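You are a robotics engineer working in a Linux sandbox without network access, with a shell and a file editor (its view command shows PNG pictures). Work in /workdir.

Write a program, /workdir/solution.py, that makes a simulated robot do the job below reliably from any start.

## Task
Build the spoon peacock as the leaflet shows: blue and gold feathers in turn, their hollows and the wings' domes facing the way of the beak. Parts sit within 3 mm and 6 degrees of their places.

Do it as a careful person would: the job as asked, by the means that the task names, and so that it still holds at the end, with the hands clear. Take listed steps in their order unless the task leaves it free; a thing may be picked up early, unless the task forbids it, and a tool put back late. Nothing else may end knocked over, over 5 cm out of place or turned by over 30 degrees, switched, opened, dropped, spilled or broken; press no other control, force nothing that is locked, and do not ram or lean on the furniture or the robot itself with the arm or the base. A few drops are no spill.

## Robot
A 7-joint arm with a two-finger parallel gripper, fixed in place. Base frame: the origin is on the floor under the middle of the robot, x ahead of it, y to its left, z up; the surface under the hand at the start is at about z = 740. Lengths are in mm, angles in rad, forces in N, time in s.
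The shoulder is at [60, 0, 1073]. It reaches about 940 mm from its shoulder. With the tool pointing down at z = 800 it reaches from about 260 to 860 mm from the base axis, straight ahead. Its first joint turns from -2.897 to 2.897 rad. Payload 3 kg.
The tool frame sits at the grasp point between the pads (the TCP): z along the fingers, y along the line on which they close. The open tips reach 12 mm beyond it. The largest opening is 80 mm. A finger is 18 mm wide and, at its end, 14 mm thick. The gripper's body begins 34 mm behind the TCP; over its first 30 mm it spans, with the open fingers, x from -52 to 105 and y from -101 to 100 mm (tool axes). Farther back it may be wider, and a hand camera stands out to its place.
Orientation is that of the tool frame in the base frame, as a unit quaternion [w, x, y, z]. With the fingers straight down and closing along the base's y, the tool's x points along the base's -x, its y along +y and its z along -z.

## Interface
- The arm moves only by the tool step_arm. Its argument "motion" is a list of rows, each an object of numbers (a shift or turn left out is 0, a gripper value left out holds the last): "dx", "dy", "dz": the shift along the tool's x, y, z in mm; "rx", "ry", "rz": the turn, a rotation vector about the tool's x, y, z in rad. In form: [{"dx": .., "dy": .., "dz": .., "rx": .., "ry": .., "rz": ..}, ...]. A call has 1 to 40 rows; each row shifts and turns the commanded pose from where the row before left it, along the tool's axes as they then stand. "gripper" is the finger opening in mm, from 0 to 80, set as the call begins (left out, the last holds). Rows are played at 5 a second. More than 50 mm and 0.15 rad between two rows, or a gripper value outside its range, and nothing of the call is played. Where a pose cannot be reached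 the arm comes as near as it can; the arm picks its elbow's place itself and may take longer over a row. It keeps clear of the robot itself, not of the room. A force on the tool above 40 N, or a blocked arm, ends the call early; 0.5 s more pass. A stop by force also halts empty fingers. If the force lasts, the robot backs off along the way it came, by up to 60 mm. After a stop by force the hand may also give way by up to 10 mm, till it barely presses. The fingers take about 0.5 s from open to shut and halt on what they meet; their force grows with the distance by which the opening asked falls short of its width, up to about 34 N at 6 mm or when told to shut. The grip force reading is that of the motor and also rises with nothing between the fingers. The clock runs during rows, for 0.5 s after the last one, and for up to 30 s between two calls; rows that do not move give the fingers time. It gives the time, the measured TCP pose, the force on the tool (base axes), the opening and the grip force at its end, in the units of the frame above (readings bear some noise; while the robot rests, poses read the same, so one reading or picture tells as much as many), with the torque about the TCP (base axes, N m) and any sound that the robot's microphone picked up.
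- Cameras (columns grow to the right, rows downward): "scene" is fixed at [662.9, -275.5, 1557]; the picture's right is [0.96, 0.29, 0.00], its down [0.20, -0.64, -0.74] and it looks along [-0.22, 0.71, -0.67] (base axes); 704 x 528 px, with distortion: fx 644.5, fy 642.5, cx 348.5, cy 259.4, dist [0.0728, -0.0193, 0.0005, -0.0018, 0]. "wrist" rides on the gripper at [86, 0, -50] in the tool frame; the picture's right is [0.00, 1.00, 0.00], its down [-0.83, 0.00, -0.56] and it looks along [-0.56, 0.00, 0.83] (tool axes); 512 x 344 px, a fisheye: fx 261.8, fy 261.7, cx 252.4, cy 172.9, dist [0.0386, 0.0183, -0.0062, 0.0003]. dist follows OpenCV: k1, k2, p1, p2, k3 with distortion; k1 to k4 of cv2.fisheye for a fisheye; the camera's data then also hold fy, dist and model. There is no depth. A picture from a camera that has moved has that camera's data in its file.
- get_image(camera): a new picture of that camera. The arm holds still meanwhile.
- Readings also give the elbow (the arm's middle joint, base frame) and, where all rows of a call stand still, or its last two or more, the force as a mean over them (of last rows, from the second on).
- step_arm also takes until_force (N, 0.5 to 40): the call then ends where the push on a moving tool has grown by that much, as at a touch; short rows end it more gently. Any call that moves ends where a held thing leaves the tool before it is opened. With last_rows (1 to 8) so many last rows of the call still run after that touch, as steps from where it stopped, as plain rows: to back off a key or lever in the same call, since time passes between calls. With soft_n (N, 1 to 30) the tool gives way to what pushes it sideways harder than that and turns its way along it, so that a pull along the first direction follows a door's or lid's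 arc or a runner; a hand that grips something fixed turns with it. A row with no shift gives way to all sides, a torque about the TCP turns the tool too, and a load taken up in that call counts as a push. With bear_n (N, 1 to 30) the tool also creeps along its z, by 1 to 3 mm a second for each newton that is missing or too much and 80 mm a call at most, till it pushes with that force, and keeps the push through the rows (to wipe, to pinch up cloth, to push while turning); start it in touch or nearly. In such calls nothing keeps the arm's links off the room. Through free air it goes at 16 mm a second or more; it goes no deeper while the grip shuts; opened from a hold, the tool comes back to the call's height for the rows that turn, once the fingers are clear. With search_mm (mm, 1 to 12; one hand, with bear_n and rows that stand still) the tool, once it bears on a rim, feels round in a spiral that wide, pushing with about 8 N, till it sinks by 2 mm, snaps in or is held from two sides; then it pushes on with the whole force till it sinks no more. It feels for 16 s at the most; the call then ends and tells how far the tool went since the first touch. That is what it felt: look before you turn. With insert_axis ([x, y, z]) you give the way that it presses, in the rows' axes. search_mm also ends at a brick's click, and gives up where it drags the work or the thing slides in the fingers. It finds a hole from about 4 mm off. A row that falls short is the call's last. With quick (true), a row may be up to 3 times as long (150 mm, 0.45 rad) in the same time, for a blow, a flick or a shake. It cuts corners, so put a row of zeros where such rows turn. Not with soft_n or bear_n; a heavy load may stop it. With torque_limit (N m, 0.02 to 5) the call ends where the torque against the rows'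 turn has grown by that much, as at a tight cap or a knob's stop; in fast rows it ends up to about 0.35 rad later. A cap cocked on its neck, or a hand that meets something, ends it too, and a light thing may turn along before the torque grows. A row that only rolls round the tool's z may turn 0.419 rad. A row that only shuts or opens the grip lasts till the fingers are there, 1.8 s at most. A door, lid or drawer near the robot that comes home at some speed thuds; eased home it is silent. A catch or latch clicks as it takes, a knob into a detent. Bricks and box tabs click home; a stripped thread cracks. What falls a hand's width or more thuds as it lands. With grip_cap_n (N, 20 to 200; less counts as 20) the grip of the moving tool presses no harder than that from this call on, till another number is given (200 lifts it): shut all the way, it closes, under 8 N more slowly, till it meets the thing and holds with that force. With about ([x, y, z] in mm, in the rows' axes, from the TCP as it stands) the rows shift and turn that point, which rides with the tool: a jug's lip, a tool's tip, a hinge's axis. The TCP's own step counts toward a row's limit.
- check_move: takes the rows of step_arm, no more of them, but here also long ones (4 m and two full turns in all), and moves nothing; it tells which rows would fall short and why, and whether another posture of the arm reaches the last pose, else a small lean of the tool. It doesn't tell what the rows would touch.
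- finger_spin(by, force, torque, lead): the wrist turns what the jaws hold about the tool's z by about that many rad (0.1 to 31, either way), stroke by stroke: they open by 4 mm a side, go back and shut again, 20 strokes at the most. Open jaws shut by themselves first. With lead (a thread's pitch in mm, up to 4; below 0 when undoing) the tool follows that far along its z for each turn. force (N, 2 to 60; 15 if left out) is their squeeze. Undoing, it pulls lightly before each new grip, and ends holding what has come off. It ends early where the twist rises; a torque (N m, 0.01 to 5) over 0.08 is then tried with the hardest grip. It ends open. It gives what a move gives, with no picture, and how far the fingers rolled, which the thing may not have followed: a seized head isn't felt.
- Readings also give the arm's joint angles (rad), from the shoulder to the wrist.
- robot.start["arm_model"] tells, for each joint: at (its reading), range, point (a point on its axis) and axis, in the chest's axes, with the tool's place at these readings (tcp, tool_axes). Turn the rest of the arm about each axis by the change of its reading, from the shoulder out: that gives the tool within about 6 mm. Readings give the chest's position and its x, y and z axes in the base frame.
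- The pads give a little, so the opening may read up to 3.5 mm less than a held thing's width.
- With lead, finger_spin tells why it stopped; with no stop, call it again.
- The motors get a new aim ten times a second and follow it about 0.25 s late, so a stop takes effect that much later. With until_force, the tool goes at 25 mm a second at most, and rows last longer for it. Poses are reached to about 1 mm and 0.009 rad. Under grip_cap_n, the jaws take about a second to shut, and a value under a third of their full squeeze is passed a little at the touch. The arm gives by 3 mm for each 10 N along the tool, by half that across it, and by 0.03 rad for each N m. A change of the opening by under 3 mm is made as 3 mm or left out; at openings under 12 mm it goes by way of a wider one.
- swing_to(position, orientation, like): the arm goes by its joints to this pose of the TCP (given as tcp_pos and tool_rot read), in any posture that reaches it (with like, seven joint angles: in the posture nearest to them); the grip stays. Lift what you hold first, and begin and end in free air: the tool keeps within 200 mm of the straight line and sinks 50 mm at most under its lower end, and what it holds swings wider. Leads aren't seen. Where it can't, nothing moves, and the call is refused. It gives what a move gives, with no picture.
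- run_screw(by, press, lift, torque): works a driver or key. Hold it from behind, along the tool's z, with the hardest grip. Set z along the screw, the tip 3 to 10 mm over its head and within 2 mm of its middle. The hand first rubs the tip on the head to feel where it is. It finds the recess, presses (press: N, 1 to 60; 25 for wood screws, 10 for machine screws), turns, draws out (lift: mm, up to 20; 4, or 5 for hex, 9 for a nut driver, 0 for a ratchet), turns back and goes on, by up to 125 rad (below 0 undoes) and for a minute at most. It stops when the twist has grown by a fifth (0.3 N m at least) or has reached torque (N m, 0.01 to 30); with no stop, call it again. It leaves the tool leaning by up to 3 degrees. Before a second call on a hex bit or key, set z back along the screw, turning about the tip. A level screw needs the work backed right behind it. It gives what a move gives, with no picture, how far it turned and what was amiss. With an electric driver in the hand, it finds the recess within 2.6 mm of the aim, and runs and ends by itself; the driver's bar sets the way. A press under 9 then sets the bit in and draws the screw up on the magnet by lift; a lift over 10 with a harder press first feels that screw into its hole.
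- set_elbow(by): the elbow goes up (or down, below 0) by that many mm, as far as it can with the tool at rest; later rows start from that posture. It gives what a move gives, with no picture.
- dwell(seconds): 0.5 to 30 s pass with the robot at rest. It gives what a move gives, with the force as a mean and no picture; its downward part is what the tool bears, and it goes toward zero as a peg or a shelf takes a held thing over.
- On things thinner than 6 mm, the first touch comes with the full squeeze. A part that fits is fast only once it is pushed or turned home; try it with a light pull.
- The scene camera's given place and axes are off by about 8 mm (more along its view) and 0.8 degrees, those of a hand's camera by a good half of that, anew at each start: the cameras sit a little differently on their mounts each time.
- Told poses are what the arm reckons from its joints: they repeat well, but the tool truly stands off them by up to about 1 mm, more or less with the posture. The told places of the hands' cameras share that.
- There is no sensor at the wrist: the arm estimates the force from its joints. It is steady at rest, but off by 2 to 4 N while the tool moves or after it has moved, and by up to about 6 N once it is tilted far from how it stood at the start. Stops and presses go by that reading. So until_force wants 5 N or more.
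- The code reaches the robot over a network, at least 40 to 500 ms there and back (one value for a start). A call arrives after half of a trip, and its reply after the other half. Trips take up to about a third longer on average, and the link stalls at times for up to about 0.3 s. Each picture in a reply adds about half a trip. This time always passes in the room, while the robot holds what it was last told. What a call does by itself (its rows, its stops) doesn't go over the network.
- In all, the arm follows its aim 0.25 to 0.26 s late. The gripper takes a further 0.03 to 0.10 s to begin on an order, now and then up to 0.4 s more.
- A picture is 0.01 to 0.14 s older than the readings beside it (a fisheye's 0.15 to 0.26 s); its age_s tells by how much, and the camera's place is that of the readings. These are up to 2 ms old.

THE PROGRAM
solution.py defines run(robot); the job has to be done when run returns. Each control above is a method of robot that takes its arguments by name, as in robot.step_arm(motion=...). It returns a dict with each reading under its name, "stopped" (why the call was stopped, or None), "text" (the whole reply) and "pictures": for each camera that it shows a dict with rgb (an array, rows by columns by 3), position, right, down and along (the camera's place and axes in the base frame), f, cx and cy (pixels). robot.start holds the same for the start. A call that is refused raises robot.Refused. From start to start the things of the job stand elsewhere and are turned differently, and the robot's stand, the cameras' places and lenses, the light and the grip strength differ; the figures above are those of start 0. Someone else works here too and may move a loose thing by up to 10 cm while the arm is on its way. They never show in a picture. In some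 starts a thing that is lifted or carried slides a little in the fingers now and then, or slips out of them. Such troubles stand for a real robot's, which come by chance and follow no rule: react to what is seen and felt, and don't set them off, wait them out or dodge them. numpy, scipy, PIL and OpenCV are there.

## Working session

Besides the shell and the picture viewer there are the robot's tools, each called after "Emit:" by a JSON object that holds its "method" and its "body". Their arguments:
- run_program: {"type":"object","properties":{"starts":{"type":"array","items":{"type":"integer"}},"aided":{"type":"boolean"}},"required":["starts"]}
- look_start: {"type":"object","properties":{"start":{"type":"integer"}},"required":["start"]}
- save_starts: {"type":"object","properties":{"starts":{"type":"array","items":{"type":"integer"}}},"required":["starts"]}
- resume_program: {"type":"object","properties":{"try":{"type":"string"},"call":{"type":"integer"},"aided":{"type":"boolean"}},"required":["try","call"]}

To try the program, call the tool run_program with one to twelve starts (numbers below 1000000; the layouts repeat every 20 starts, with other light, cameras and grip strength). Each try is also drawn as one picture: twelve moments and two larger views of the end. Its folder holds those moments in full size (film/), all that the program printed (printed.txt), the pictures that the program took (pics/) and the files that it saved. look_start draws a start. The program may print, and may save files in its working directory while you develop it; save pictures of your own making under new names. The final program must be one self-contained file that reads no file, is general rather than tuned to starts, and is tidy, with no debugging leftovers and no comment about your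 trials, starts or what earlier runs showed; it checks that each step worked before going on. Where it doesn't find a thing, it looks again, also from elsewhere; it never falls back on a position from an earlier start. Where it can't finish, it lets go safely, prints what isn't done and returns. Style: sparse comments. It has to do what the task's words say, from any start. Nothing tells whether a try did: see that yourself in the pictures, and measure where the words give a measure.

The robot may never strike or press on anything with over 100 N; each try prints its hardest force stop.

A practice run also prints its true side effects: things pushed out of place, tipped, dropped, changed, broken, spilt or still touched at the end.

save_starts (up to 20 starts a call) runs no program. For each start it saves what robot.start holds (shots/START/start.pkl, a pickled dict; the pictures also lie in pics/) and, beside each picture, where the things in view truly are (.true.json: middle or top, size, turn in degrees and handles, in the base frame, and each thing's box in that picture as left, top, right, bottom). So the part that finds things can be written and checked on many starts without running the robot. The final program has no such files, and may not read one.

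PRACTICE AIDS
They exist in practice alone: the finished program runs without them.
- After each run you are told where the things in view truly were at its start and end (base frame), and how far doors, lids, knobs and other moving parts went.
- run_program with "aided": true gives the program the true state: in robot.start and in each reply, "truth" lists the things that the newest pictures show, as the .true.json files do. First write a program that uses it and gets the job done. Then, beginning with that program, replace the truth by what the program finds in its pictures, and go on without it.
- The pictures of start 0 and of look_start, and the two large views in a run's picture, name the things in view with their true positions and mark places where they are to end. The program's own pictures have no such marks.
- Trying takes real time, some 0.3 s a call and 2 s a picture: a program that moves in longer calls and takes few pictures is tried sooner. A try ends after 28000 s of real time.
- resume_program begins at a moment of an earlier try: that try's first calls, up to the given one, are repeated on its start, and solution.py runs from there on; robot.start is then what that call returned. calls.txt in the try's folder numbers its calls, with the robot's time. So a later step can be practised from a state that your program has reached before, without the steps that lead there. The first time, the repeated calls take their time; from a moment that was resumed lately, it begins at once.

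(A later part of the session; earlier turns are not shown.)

```bash
cd /workdir; ls; ls dev; wc -l src/*
```

```text
build.py
dev
pics
runs
shots
solution.py
src
start0
v
__pycache__
a.txt
all.sh
b.txt
ba11.py
ba11b.py
base.py
body.py
cal11.pkl
cal11b.pkl
core.py
dbg.py
drops.py
drops028.pkl
ed.py
exp.py
exp1.py
exp2.py
exp3.py
exphead.py
fake.py
fitneck.py
l10.py
lay.py
lg.py
lyings.pkl
lyings.py
pinches.py
refind.py
run1.py
run2.py
shapefit.py
sheet.py
shots.py
show.py
sim.py
simdrop.py
smoke.py
smoke2.py
survey.py
survey2.py
t1.py
t10.py
t10.sh
t11.py
t12.py
t13.py
t14.py
t15.py
t16.py
t17.py
t18.py
t19.py
t2.py
t20.py
t21.py
t22.py
t23.py
t24.py
t25.py
t26.py
t27.py
t28.py
t29.py
t3.py
t30.py
t31.py
t32.py
t33.py
t34.py
t35.py
t36.py
t37.py
t38.py
t39.py
t4.py
t40.py
t41.py
t42.py
t43.py
t44.py
t45.py
t46.py
t47.py
t48.py
t49.py
t5.py
t50.py
t51.py
t6.py
t7.py
t8.py
t9.py
vis.py
w0.pkl
w3.pkl
w31.pkl
w36.pkl
w39.pkl
w9.pkl
worlds.pkl
worlds.py
   110 src/a_geometry.py
   162 src/b_shapes.py
   338 src/c_arm.py
   209 src/d_eye.py
   143 src/e_survey.py
   151 src/f_parts.py
   255 src/g_job.py
   240 src/h_plan.py
   343 src/i_handle.py
  1951 total
```

```bash
cd /workdir; cat src/a_geometry.py src/b_shapes.py
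```

```text
"""Builds the spoon peacock.

Lengths are in mm and angles in degrees, except for joint angles and rotation vectors.
Poses are 4x4 matrices. In the frame of every part, z is up and the beak's way is -y.
"""
import itertools
from collections import Counter
from contextlib import suppress

import cv2
import numpy as np
from scipy.spatial import ConvexHull, cKDTree
from scipy.spatial.transform import Rotation

EYE = np.eye(4)


class Trouble(Exception):
    """A step did not work."""


class Moved(Trouble):
    """Something is not where it was last seen."""


class NoWay(Trouble):
    """The arm cannot get to a pose."""


class Slipped(Trouble):
    """What was held has left the fingers."""


# ---------------------------------------------------------------- geometry

def unit(v):
    v = np.asarray(v, float)
    return v / np.maximum(np.linalg.norm(v, axis=-1, keepdims=True), 1e-12)


def frame(rotation=EYE[:3, :3], position=(0, 0, 0)):
    pose = np.eye(4)
    pose[:3, :3], pose[:3, 3] = rotation, position
    return pose


def shift(x=0, y=0, z=0):
    return frame(position=(x, y, z))


def turn(vector):
    return frame(Rotation.from_rotvec(vector).as_matrix())


def rx(angle):
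    return turn([np.radians(angle), 0, 0])


def ry(angle):
    return turn([0, np.radians(angle), 0])


def rz(angle):
    return turn([0, 0, np.radians(angle)])


def inv(pose):
    return frame(pose[:3, :3].T, -pose[:3, :3].T @ pose[:3, 3])


def apply(pose, points):
    return np.asarray(points, float) @ pose[:3, :3].T + pose[:3, 3]


def rotvec(poses):
    return Rotation.from_matrix(poses[..., :3, :3]).as_rotvec()


def twist(x):
    """Pose from a shift and a rotation vector in degrees."""
    return shift(*x[:3]) @ turn(np.radians(x[3:]))


def untwist(pose):
    return np.r_[pose[:3, 3], np.degrees(rotvec(pose))]


def bearing(v):
    return np.degrees(np.arctan2(v[1], v[0]))


def ranked(items, merits, count=6):
    """The best items that have any merit."""
    return [items[k] for k in np.argsort(merits)[::-1][:count] if merits[k] > 0]


def raised(pose, height):
    return shift(z=height) @ pose


def line(a, b, step, angle):
    """Poses from a (left out) to b, at most step and angle apart."""
    d, w = b[:3, 3] - a[:3, 3], rotvec(inv(a) @ b)
    n = int(np.ceil(max(np.linalg.norm(d) / step, np.degrees(np.linalg.norm(w)) / angle, 1)))
    return [shift(*(d * t)) @ a @ turn(w * t) for t in np.arange(1, n + 1) / n]


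def hand(point, yaw, lean=0):
    """Tool pointing down at point, its camera toward yaw and its body leaning toward the camera."""
    return shift(*point) @ rz(yaw) @ ry(lean) @ rx(180)


# ---------------------------------------------------------------- shapes

def box(x, y, z):
    """Corners of a box; a single number is a half width."""
    return np.array(list(itertools.product(*[(-s, s) if np.isscalar(s) else s for s in (x, y, z)])), float)


def lathe(profile, n=20):
    angles = np.arange(n) * 2 * np.pi / n
    return np.array([(r * np.cos(a), r * np.sin(a), z) for r, z in profile for a in angles])


def egg(radii, centre, n=20):
    h = np.linspace(-np.pi / 2, np.pi / 2, n // 2 + 1)
    return lathe(zip(np.cos(h) + 1e-3, np.sin(h)), n) * radii + centre


def rod(a, b, radius, end_radius=None, n=8):
    axis = np.subtract(b, a)
    z = unit(axis)
    x = unit(np.cross(z, [0.3, 0.5, 0.8]))
    profile = [(radius, 0), (end_radius or radius, np.linalg.norm(axis))]
    return apply(frame(np.c_[x, np.cross(z, x), z], a), lathe(profile, n))


def strap(knots, thickness):
    """Solids along (half width, y, z) knots, with an oval section."""
    knots = np.array(knots, float)
    across = np.cross(unit(np.gradient(knots * (0, 1, 1), axis=0)), (1, 0, 0))
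    t = (np.arange(10)[:, None] + 0.5) * np.pi / 5
    rings = [knot * (0, 1, 1) + knot * (1, 0, 0) * np.cos(t) + thickness / 2 * way * np.sin(t)
             for knot, way in zip(knots, across)]
    return [np.vstack(pair) for pair in zip(rings, rings[1:])]


def bowl(width, length, centre, depth):
    """A spoon's bowl, with its dome at y = depth."""
    t = np.arange(28) * 2 * np.pi / 28
    outline = np.c_[width * np.sin(t) * (1 - 0.17 * np.cos(t)), 0 * t, length * np.cos(t)]
    rings = [(1, -0.85 * np.sign(depth))] + [(s, depth * (1 - s ** 2.4)) for s in (1, 0.9, 0.75, 0.55, 0.3, 0.05)]
    return np.vstack([outline * s + (0, y, centre) for s, y in rings])


class Shape:
    """A union of convex solids: its edges serve the eye, its skin the clearance checks."""

    def __init__(self, solids, edge_step=1.5, skin_step=4.0, seams=True):
        self.corners = np.vstack(solids)
        self.faces, edges, skin = [], [], []
        for index, solid in enumerate(solids):
            hull = ConvexHull(solid)
            planes = hull.equations
            self.faces.append(planes[np.unique(planes.round(4), axis=0, return_index=True)[1]])
            for face, (triangle, neighbours) in enumerate(zip(hull.simplices, hull.neighbors)):
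                skin.append(self.fill(solid[triangle], skin_step))
                for k, other in enumerate(neighbours):
                    if other > face and planes[face, :3] @ planes[other, :3] < 0.99999:
                        a, b = solid[np.delete(triangle, k)]
                        length = np.linalg.norm(b - a)
                        n = max(1, round(length / edge_step))
                        edges += [np.r_[a + (b - a) * (i + 0.5) / n, unit(b - a), planes[face, :3],
                                        planes[other, :3], length / n, index] for i in range(n)]
        edges = np.array(edges)
        for index, planes in enumerate(self.faces):
            outside = (edges[:, :3] @ planes[:, :3].T + planes[:, 3]).max(1) > (-0.02 if seams else 0.02)
            edges = edges[outside | (edges[:, 13] == index)]
        self.points, self.tangents, self.left, self.right = np.split(edges[:, :12], 4, axis=1)
        self.lengths, self.owner = edges[:, 12], edges[:, 13]
        self.crease = (self.left * self.right).sum(1) < 0.6
        self.lengths = self.lengths * np.where(np.abs(self.points / (4.1, 1.1, 2.1)).max(1) < 1, 4, 1)  # a tang's tip counts more
        skin = np.vstack([self.corners] + skin)
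        self.skin = skin[np.unique((skin / skin_step).round(), axis=0, return_index=True)[1]]
        self.middle = self.skin.mean(0)
        self.balls = [(s.mean(0), np.linalg.norm(s - s.mean(0), axis=1).max()) for s in solids]

    @staticmethod
    def fill(triangle, step):
        n = int(np.linalg.norm(triangle - np.roll(triangle, 1, 0), axis=1).max() / step) + 1
        i, j = np.triu_indices(n + 1)
        return np.c_[i, j - i, n - j] / n @ triangle

    def hides(self, points, eye, owner=None):
        hidden = np.zeros(len(points), bool)
        sight = unit(points - eye)
        for index, (planes, (centre, radius)) in enumerate(zip(self.faces, self.balls)):
            near = (sight @ (centre - eye)) ** 2 > (centre - eye) @ (centre - eye) - radius ** 2
            near = np.flatnonzero(near if owner is None else near & (owner != index))
            if not len(near):
                continue
            a = points[near] @ planes[:, :3].T + planes[:, 3] + 0.05
            b = planes[:, :3] @ eye + planes[:, 3] + 0.05
            t = a / np.where(a == b, 1e-9, a - b)
            hidden[near] |= np.where(b < a, t, 0).max(1).clip(0) < np.where(b > a, t, 1).min(1).clip(None, 1)
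        return hidden

    def outline(self, eye):
        """Indices of the edge points that show from eye."""
        sight = unit(eye - self.points)
        a, b = (self.left * sight).sum(1), (self.right * sight).sum(1)
        shown = np.flatnonzero(((a > 0) != (b > 0)) | (self.crease & (a > 0.1) & (b > 0.1)))
        return shown[~self.hides(self.points[shown], eye, self.owner[shown])]


def make_shapes():
    def tang(length):
        return np.vstack([box(2.6, 0.5, (0, 0.1)), box(4, 1, (2, length))])

    def socket(pose, length):
        return apply(pose, box(6.3, 3.45, (-length, 0)))

    fan_rim = [(54.6 * np.sin(a), y, 54.6 * np.cos(a))
               for a in np.radians(np.arange(-63, 64, 18)) for y in (-3.85, 3.85)]
    spine = np.c_[np.linspace(3.5, 3, 11), (0.2, -1.7, -2.6, -2.4, -0.3, 2.3, 3.9, 4.4, 4.2, 2.1, -2.3),
                  (20, 25, 29, 33, 39, 46, 52, 57, 62, 68, 76)]
    pins = [lathe([(3, 28), (3, 79), (2, 80)]) + (x, -16, 0) for x in (-12, 12)]
    pegs = [lathe([(3, 20), (3, 30)], 8) + (x, 50, 0) for x in (-77, -53)]
    return {
        "leaflet": Shape([apply(rx(60), box(210, (0, 297), (-1, 0))), box(210, (0, 150), (0, 1))], 12, 14),
        "block": Shape([box(105, 100, (0, 20)), box((40, 50), (65, 75), (20, 50))] + pegs, 5, 9),
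        "rack": Shape([box(100, 65, (0, 20))], 5, 9),
        "plinth": Shape([box(69.55, 54.55, (0, 27.6)), box(5, (33, 43), (28, 68))] + pins, 2.5, 6),
        "fan": Shape([np.array(fan_rim + [(0, -3.85, -4.8), (0, 3.85, -4.8)]), box(7.3, 7.3, (-28, 2.4))]),
        "feather": Shape([np.vstack([tang(20), box(2.35, 1, (90, 91))]), bowl(14, 23.8, 112, 6.1)]),
        "tang": Shape([tang(18)], 0.5),
        "tube": Shape([lathe([(5.85, 0), (5.85, 34)])]),
        "body": Shape([egg((23, 34.8, 18), (0, 0, 36.2), 28), socket(shift(0, -21.9, 70), 24)]
                      + [socket(shift(28.3 * s, 12.1, 62.5) @ ry(45 * s), 24) for s in (-1, 1)]
                      + [lathe([(5.5, 0), (5.5, 25)]) + (x, 0, 0) for x in (-12, 12)]),
        "wing": Shape([tang(25), bowl(18.1, 29, 53, -8.1)]),
        "neck": Shape([tang(21), egg((8.3, 10.6, 7.4), (0, -5.5, 81.4)), socket(shift(0, -4, 102), 17),
                       rod((0, -13, 80.4), (0, -29.4, 79.1), 3.2, 0.3)] + strap(spine, 1.9), seams=False),
        "crest": Shape([tang(28)] + [s for x, z in ((-11, 46), (0, 48), (11, 46))
                                     for s in (egg(2.5, (x, 0, z), 10), rod((x / 5, 0, 27), (x, 0, z), 1.1))], 1.0, 3),
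    }


class Thing:
    """A shape whose pose is kept relative to what carries it."""

    def __init__(self, name, shape, parent=None, local=EYE):
        self.name, self.shape, self.parent, self.local = name, shape, parent, local

    @property
    def pose(self):
        return self.local if self.parent is None else self.parent.pose @ self.local

    @pose.setter
    def pose(self, pose):
        self.local = pose if self.parent is None else inv(self.parent.pose) @ pose

    def rest_on(self, parent):
        pose, self.parent = self.pose, parent
        self.pose = pose

    def stack(self):
        """This thing and those that bear it, from the lowest up."""
        return (self.parent.stack() if isinstance(self.parent, Thing) else []) + [self]

    def rides(self, other):
        return any(other in (thing, thing.parent) for thing in self.stack())
```

```bash
cd /workdir; cat src/c_arm.py
```

```text
# ---------------------------------------------------------------- arm

BOARDS = ("block", "rack", "plinth")


def hand_boxes(opening):
    """Lower and upper corners of boxes round the hand, in the tool frame."""
    h = opening / 2
    boxes = [((-20, -103, -64), (20, 103, -34)), ((-31, -104, -122), (31, 104, -64)),
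             ((-53, -18, -81), (-20, 18, -41)), ((75, -16, -84), (114, 16, -41)), ((20, -8, -104), (90, 8, -62)),
             ((-47, -92, -160), (47, 47, -105))]
    for near, far, low, high in ((h, h + 14.5, -8, 12), (h + 4, h + 20, -15, -8), (h + 10, h + 27, -34, -15)):
        boxes += [((-9.5, near, low), (9.5, far, high)), ((-9.5, -far, low), (9.5, -near, high))]
    return np.array(boxes, float)


class Chain:
    """Kinematics of the arm, for many postures at once."""

    def __init__(self, start):
        model, chest = start["arm_model"], np.array(start["chest position"])
        self.zero = np.array(model["at"])
        self.low, self.high = np.array(model["range"]).T
        self.points, self.axes = np.array(model["point"]) + chest, unit(model["axis"])
        axes = Rotation.from_matrix(np.array(model["tool_axes"]).T).as_matrix()
        self.tool = frame(axes, np.array(model["tcp"]) + chest)

    def forward(self, q):
        pose = np.tile(EYE, (len(q), 1, 1))
        axes, points = [], []
        for angle, axis, point in zip((q - self.zero).T, self.axes, self.points):
            axes.append(pose[:, :3, :3] @ axis)
            points.append(pose[:, :3, :3] @ point + pose[:, :3, 3])
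            cross = np.cross(np.eye(3), axis)
            step = np.tile(EYE, (len(q), 1, 1))
            step[:, :3, :3] += np.sin(angle)[:, None, None] * cross + (1 - np.cos(angle))[:, None, None] * cross @ cross
            step[:, :3, 3] = point - step[:, :3, :3] @ point
            pose = pose @ step
        return pose @ self.tool, np.stack(axes, 1), np.stack(points, 1)

    def balls(self, q):
        """Centres and radii of balls round the forearm and the wrist."""
        pose, axes, points = self.forward(q)
        centres = [points[:, 5] + side * axes[:, 5] - back * axes[:, 4]
                   for side, back in ((0, 0), (80, 0), (95, 80), (65, 160), (0, 220), (0, 300))]
        centres += [pose[:, :3, 3] - back * pose[:, :3, 2] for back in (185, 235)]
        return np.dstack([np.stack(centres, 1), np.tile((62, 60, 48, 55, 68, 70, 62, 60), (len(q), 1))])

    def step(self, q, goals, wish):
        """The least step of the joints toward the goals, and how far off these were."""
        pose, axes, points = self.forward(q)
        error = np.c_[(goals - pose)[:, :3, 3] / 300, rotvec(goals[:, :3, :3] @ pose[:, :3, :3].transpose(0, 2, 1))]
        jac = np.concatenate([np.cross(axes, pose[:, None, :3, 3] - points) / 300, axes], 2)
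        inverse = jac @ np.linalg.inv(jac.transpose(0, 2, 1) @ jac + 1e-3 * np.eye(6))
        step = wish + (inverse @ (error[..., None] - jac.transpose(0, 2, 1) @ wish[..., None]))[..., 0]
        step /= np.maximum(1, np.abs(step).max(1, keepdims=True) / 0.4)
        return np.clip(q + step, self.low, self.high), np.linalg.norm(error, axis=1)

    def strain(self, q):
        return (2 * q - self.low - self.high) / (self.high - self.low)

    def room(self, q):
        return np.minimum(np.minimum(q - self.low, self.high - q).min(1), q[:, 3] - 0.5)

    def solve(self, goals, seeds):
        """Elbow-up postures near the seeds, and how much room each leaves (below 0: out of reach)."""
        q = np.array(np.broadcast_to(seeds, (len(goals), 7)))
        for iteration in range(30):
            q, error = self.step(q, goals, -(self.strain(q) ** 9 + 0.5 * q * np.eye(7)[2]) * (iteration < 24))
        return q, np.where(error < 0.004, np.minimum(self.room(q), 2 * np.hypot(q[:, 5], q[:, 4] / 8)), -1)

    def follow(self, q, poses):
        """The postures that the arm takes along closely spaced poses; None if it would fall short."""
        postures = [np.array([q])]
        for pose in poses:
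            q, error = self.step(postures[-1], pose[None], -0.4 * self.strain(postures[-1]) ** 31)
            if error[0] > 0.2:
                return None
            postures.append(q)
        return np.vstack(postures[1:])

    def postures(self, goals):
        """The roomiest posture for each goal."""
        goals = np.tile(goals, (2, 1, 1))
        azimuth = np.arctan2(goals[:, 1, 3], goals[:, 0, 3] - self.points[0, 0])
        roll = (azimuth + np.pi - np.arctan2(goals[:, 1, 0], goals[:, 0, 0])) % (2 * np.pi)
        seeds = np.tile([0, 0.2, 0, 2.0, 0, 0.9, 0], (len(goals), 1))
        seeds[:, 0], seeds[:, 6] = azimuth, roll - np.repeat([0, 2 * np.pi], len(goals) // 2)
        q, room = self.solve(goals, np.clip(seeds, self.low, self.high))
        q, room = q.reshape(2, -1, 7), room.reshape(2, -1)
        best = (np.minimum(room, 0.6) - 0.2 * np.abs(q[..., 2]) * (room > 0)).argmax(0), np.arange(room.shape[1])
        return q[best], room[best]


class Room:
    """What stands on the table."""

    def __init__(self, table):
        self.table, self.things, self.stakes = table, [], []

    def cloud(self, skip=()):
        clouds = [apply(t.pose, t.shape.skin) for t in self.things if t not in skip]
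        return np.vstack(clouds + [np.zeros((1, 3))])

    def outside(self, spots):
        """How far the spots are outside of the stretch of table on which the boards and the leaflet have stood."""
        planes = ConvexHull(np.array(self.stakes)[:, :2]).equations
        return (spots[..., :2] @ planes[:, :2].T + planes[:, 2]).max(-1)

    def ground(self, points):
        """Height of the table or the board under each point."""
        heights = np.full(points.shape[:-1], self.table)
        for board in self.things:
            if board.name in BOARDS:
                size = board.shape.corners[:8].max(0)
                heights[(np.abs(apply(inv(board.pose), points)[..., :2]) < size[:2]).all(-1)] = self.table + size[2]
        return heights

    def settled(self, shape, pose, reach=24):
        """The pose after it has tipped and sunk until its middle lies lowest."""
        tilts = np.radians(np.mgrid[-1:1.01:0.08, -1:1.01:0.08, :1].reshape(3, -1).T * reach)
        for tilts in (tilts, tilts / 10):
            middle = apply(pose, shape.middle)
            points = (apply(pose, np.vstack([shape.corners, shape.skin[::3]])) - middle) @ Rotation.from_rotvec(-tilts).as_matrix() + middle
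            lifts = (self.ground(points) - points[..., 2]).max(1)
            best = (lifts + 20 * (tilts ** 2).sum(1)).argmin()
            pose = shift(*middle + (0, 0, lifts[best])) @ turn(tilts[best]) @ shift(*-middle) @ pose
        return pose

    def clearance(self, poses, opening, cloud, balls=None, load=()):
        """Per pose, the least gap from the hand, the forearm and the load to the cloud and the table."""
        boxes = np.array([*hand_boxes(opening), *load])
        middle, half = boxes.mean(1), (boxes[:, 1] - boxes[:, 0]) / 2
        cloud, gaps = np.ascontiguousarray(cloud.T), []

        def within(points, low, high):
            return points[:, ((points > low[:, None]) & (points < high[:, None])).all(0)]

        for k, pose in enumerate(poses):
            gap = (apply(pose, middle)[:, 2] - half @ np.abs(pose[2, :3])).min() - self.table
            near = within(pose[:3, :3].T @ (cloud - pose[:3, 3:]), boxes.min((0, 1)) - 30, boxes.max((0, 1)) + 30)
            squares = sum(np.maximum(np.abs(near[i] - middle[:, i, None]) - half[:, i, None], 0) ** 2 for i in range(3))
            gap = min(gap, np.sqrt(squares.min(initial=900)))
            if balls is not None:
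                centres, radii = balls[k, :, :3], balls[k, :, 3]
                near = within(cloud, centres.min(0) - 100, centres.max(0) + 100)
                reach = np.sqrt(sum((near[i] - centres[:, i, None]) ** 2 for i in range(3)).min(1, initial=1e4))
                gap = min(gap, (np.minimum(reach, centres[:, 2] - self.table) - radii).min())
            gaps.append(gap)
        return np.array(gaps)


class Router:
    """Finds a clear way for the arm: out into the open at both ends, and across by the joints."""

    def __init__(self, arm, goal):
        self.chain, self.room, self.opening = arm.chain, arm.room, arm.opening
        self.cloud, self.load = arm.room.cloud(arm.carried()), arm.load()
        (q_goal,), (spare,) = self.chain.postures([goal])
        if spare < 0.02:
            raise NoWay("a pose is out of reach")
        self.ends, self.postures = np.array([arm.aim, goal]), np.array([arm.reading["joint angles"], q_goal])
        self.gaps = self.clearance(self.ends, self.postures).clip(None, 22)
        self.spare = min(0.1, self.chain.room(self.postures).min() - 0.04)
        self.random, self.care = np.random.default_rng(int(10 * arm.reading["time"])), 1.0

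    def clearance(self, poses, q):
        return self.room.clearance(poses, self.opening, self.cloud, self.chain.balls(q), self.load)

    def clear(self, poses, q):
        """Whether the gaps are wide enough: they have to grow with the distance from the ends."""
        if q is None or self.chain.room(q).min() < min(self.spare, self.spare * self.care):
            return False
        away = np.linalg.norm((poses[:, None] - self.ends)[:, :, :2] * (100, 100, 100, 1), axis=(2, 3))
        wanted = (self.gaps - 0.3 * np.abs(self.gaps) - 0.3 + 0.15 * away).min(1).clip(None, 25)
        wanted = np.minimum(wanted, self.care * wanted)
        return all((self.clearance(poses[k::4], q[k::4]) >= wanted[k::4]).all() for k in range(min(4, len(q))))

    def leave(self, way, q, tidy):
        """Adds a step toward the open to the way; returns the posture there."""
        last = way[-1]
        inward = np.clip(560 - np.hypot(*last[:2, 3]), -40, 40) * unit(last[:3, 3] * (1, 1, 0))
        steps = [shift(*inward) @ raised(last, 35), raised(last, 40), last @ shift(z=-40)] * tidy
        steps += [shift(*inward / 4) @ raised(last, 15) @ twist(self.random.normal(size=6) * np.repeat([28, 7], 3))
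                  for _ in range(10)]
        for step in steps:
            poses = np.array(line(last, step, 10, 3))
            postures = self.chain.follow(q, poses)
            if self.clear(poses, postures):
                way.append(step)
                return postures[-1]
        return q

    def find(self):
        """The poses of the way, closely spaced."""
        for attempt, self.care in enumerate((1, 1, 0.6, 0.6, 0.6, 0.3, 0.3, 0.3, 0.3, 0.3)):
            ways, tips = [[end] for end in self.ends], self.postures.copy()
            for count in range(12):
                heights = [way[-1][2, 3] for way in ways]
                n = int(np.abs(tips[1] - tips[0]).max() / 0.03) + 2
                across = self.chain.forward(np.linspace(*tips, n))[0]
                across[:, 2, 3] = np.maximum(across[:, 2, 3], np.linspace(*heights, n))
                out, back = ([pose for a, b in zip(way, way[1:]) for pose in line(a, b, 10, 3)]
                             for way in (ways[0], ways[1][::-1]))
                poses = np.array([*across[1:-1], ways[1][-1], *back])
                if self.clear(poses, self.chain.follow(tips[0], poses)):
                    return out + list(poses)
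                for side in (0, 1):
                    if heights[side] < min(heights) + 20 + 15 * count:
                        tips[side] = self.leave(ways[side], tips[side], count >= attempt % 4)
        raise NoWay("no clear way was found")


class Arm:
    """Moves the tool, and keeps track of the commanded pose."""

    def __init__(self, robot, room):
        self.robot, self.room, self.chain = robot, room, Chain(robot.start)
        self.reading = robot.start
        self.aim = self.pose
        self.held, self.width = None, 0.0

    @property
    def pose(self):
        w, x, y, z = self.reading["tool_rot"]
        return frame(Rotation.from_quat([x, y, z, w]).as_matrix(), self.reading["tcp_pos"])

    @property
    def opening(self):
        return self.reading["opening"]

    @property
    def force(self):
        return np.array(self.reading["force"])

    def play(self, poses, **options):
        """Goes through the poses, a row each. Returns whether the last one was reached."""
        for first in range(0, len(poses), 40):
            rows = []
            for pose in poses[first:first + 40]:
                step = inv(self.aim) @ pose
                row = np.r_[step[:3, 3].round(1), rotvec(step).round(3)]
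                rows.append(dict(zip(("dx", "dy", "dz", "rx", "ry", "rz"), row.tolist())))
                self.aim = self.aim @ shift(*row[:3]) @ turn(row[3:])
            self.reading = self.robot.step_arm(motion=rows, **options)
            short = self.reading["stopped"] or "out of reach" in self.reading["text"]
            if short:
                self.aim = self.pose
            if self.held is not None and self.opening < max(0.7, self.width - 4):
                thing, self.held = self.held, None
                thing.rest_on(None)
                self.room.things.remove(thing)
                raise Slipped(f"the {thing.name} slipped out of the fingers")
            if short:
                return False
        return True

    def go(self, *goals, step=30, angle=6, **options):
        """Straight lines, with a rest at each goal."""
        poses, last = [], self.aim
        for goal in goals:
            poses += line(last, goal, step, angle) + [goal]
            last = goal
        return self.play(poses, **options)

    def grip(self, opening):
        self.play([self.aim] * 3, gripper=float(opening))
        return self.opening

    def seize(self, thing, width):
        if self.grip(0) < 0.7 or abs(self.opening - width + 0.5) > (3.0 if width < 10 else 3.5):
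            return False
        self.held, self.width = thing, self.opening
        thing.rest_on(self)
        return True

    def release(self, opening, parent):
        self.held.rest_on(parent)
        self.held = None
        self.grip(opening)

    def creep(self, goals, point=(0, 0, 0), tolerance=0.45):
        """Goes from goal to goal, and corrects the aim until a point on the tool is on their line."""
        lag, way = np.zeros(3), unit((goals[-1] - goals[0])[:3, 3])
        for k, goal in enumerate(goals + goals[-1:] * 4, 1):
            if not self.go(shift(*lag) @ goal, step=3, until_force=10):
                return False
            error = apply(goal, point) - apply(self.pose, point)
            if k >= len(goals) and np.linalg.norm(error - 0.6 * way * (way @ error)) < tolerance:
                break
            lag = np.clip(lag + 0.5 * error, -3, 3)
        return True

    def carried(self):
        return [t for t in self.room.things if self.held is not None and t.rides(self.held)]

    def load(self):
        """Boxes round what the hand carries, in the tool's frame."""
        chunks = [apply(inv(self.pose) @ t.pose, chunk) for t in self.carried()
                  for chunk in np.array_split(t.shape.skin[np.argsort(t.shape.skin[:, 2])], 5)]
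        return [(chunk.min(0), chunk.max(0)) for chunk in chunks]

    def lift_elbow(self):
        now = np.array([self.reading["joint angles"]])
        q, spare = self.chain.solve(self.pose[None], now)
        elbows = self.chain.forward(np.vstack([now, q]))[2][:, 3, 2]
        if spare[0] > 0.05 and elbows[1] > elbows[0] + 15:
            q = self.chain.step(np.linspace(now[0], q[0], 12), np.array([self.pose] * 12), np.zeros((12, 7)))[0]
            gaps = self.room.clearance([self.pose] * 12, self.opening, self.room.cloud(self.carried()), self.chain.balls(q))
            if gaps.min() >= min(gaps[0], 20):
                self.reading = self.robot.set_elbow(by=200)

    def travel(self, goal):
        """Takes a clear way to the goal, in long rows and with a rest at each corner."""
        step, angle = (45, 8) if self.held is None else (32, 6)
        for _ in range(3):
            way, poses = [self.aim] + Router(self, goal).find(), [self.aim]
            moves = unit(np.diff(np.array(way) * (100, 100, 100, 1), axis=0).reshape(-1, 16))
            for pose, after, bend in zip(way[1:], way[2:], (moves[1:] * moves[:-1]).sum(1) < 0.85):
                if bend or len(line(poses[-1], after, step, angle)) > 1:
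                    poses += line(poses[-1], pose, step, angle) + [pose] * int(bend)
            if self.play(poses[1:] + line(poses[-1], goal, step, angle) + [goal]):
                self.lift_elbow()
                self.aim = self.aim @ twist(untwist(inv(self.aim) @ self.pose) * np.repeat([0.5, 0.3], 3))
                return
            if self.reading["stopped"]:
                raise Moved("the arm was stopped on its way")
        raise NoWay("the arm does not get to its goal")

    def reach(self, goals):
        """Travels to the first of the goals to which there is a way. Returns which that is."""
        for index, goal in enumerate(goals):
            with suppress(NoWay):
                self.travel(goal)
                return index
        raise NoWay("no clear way was found")
```

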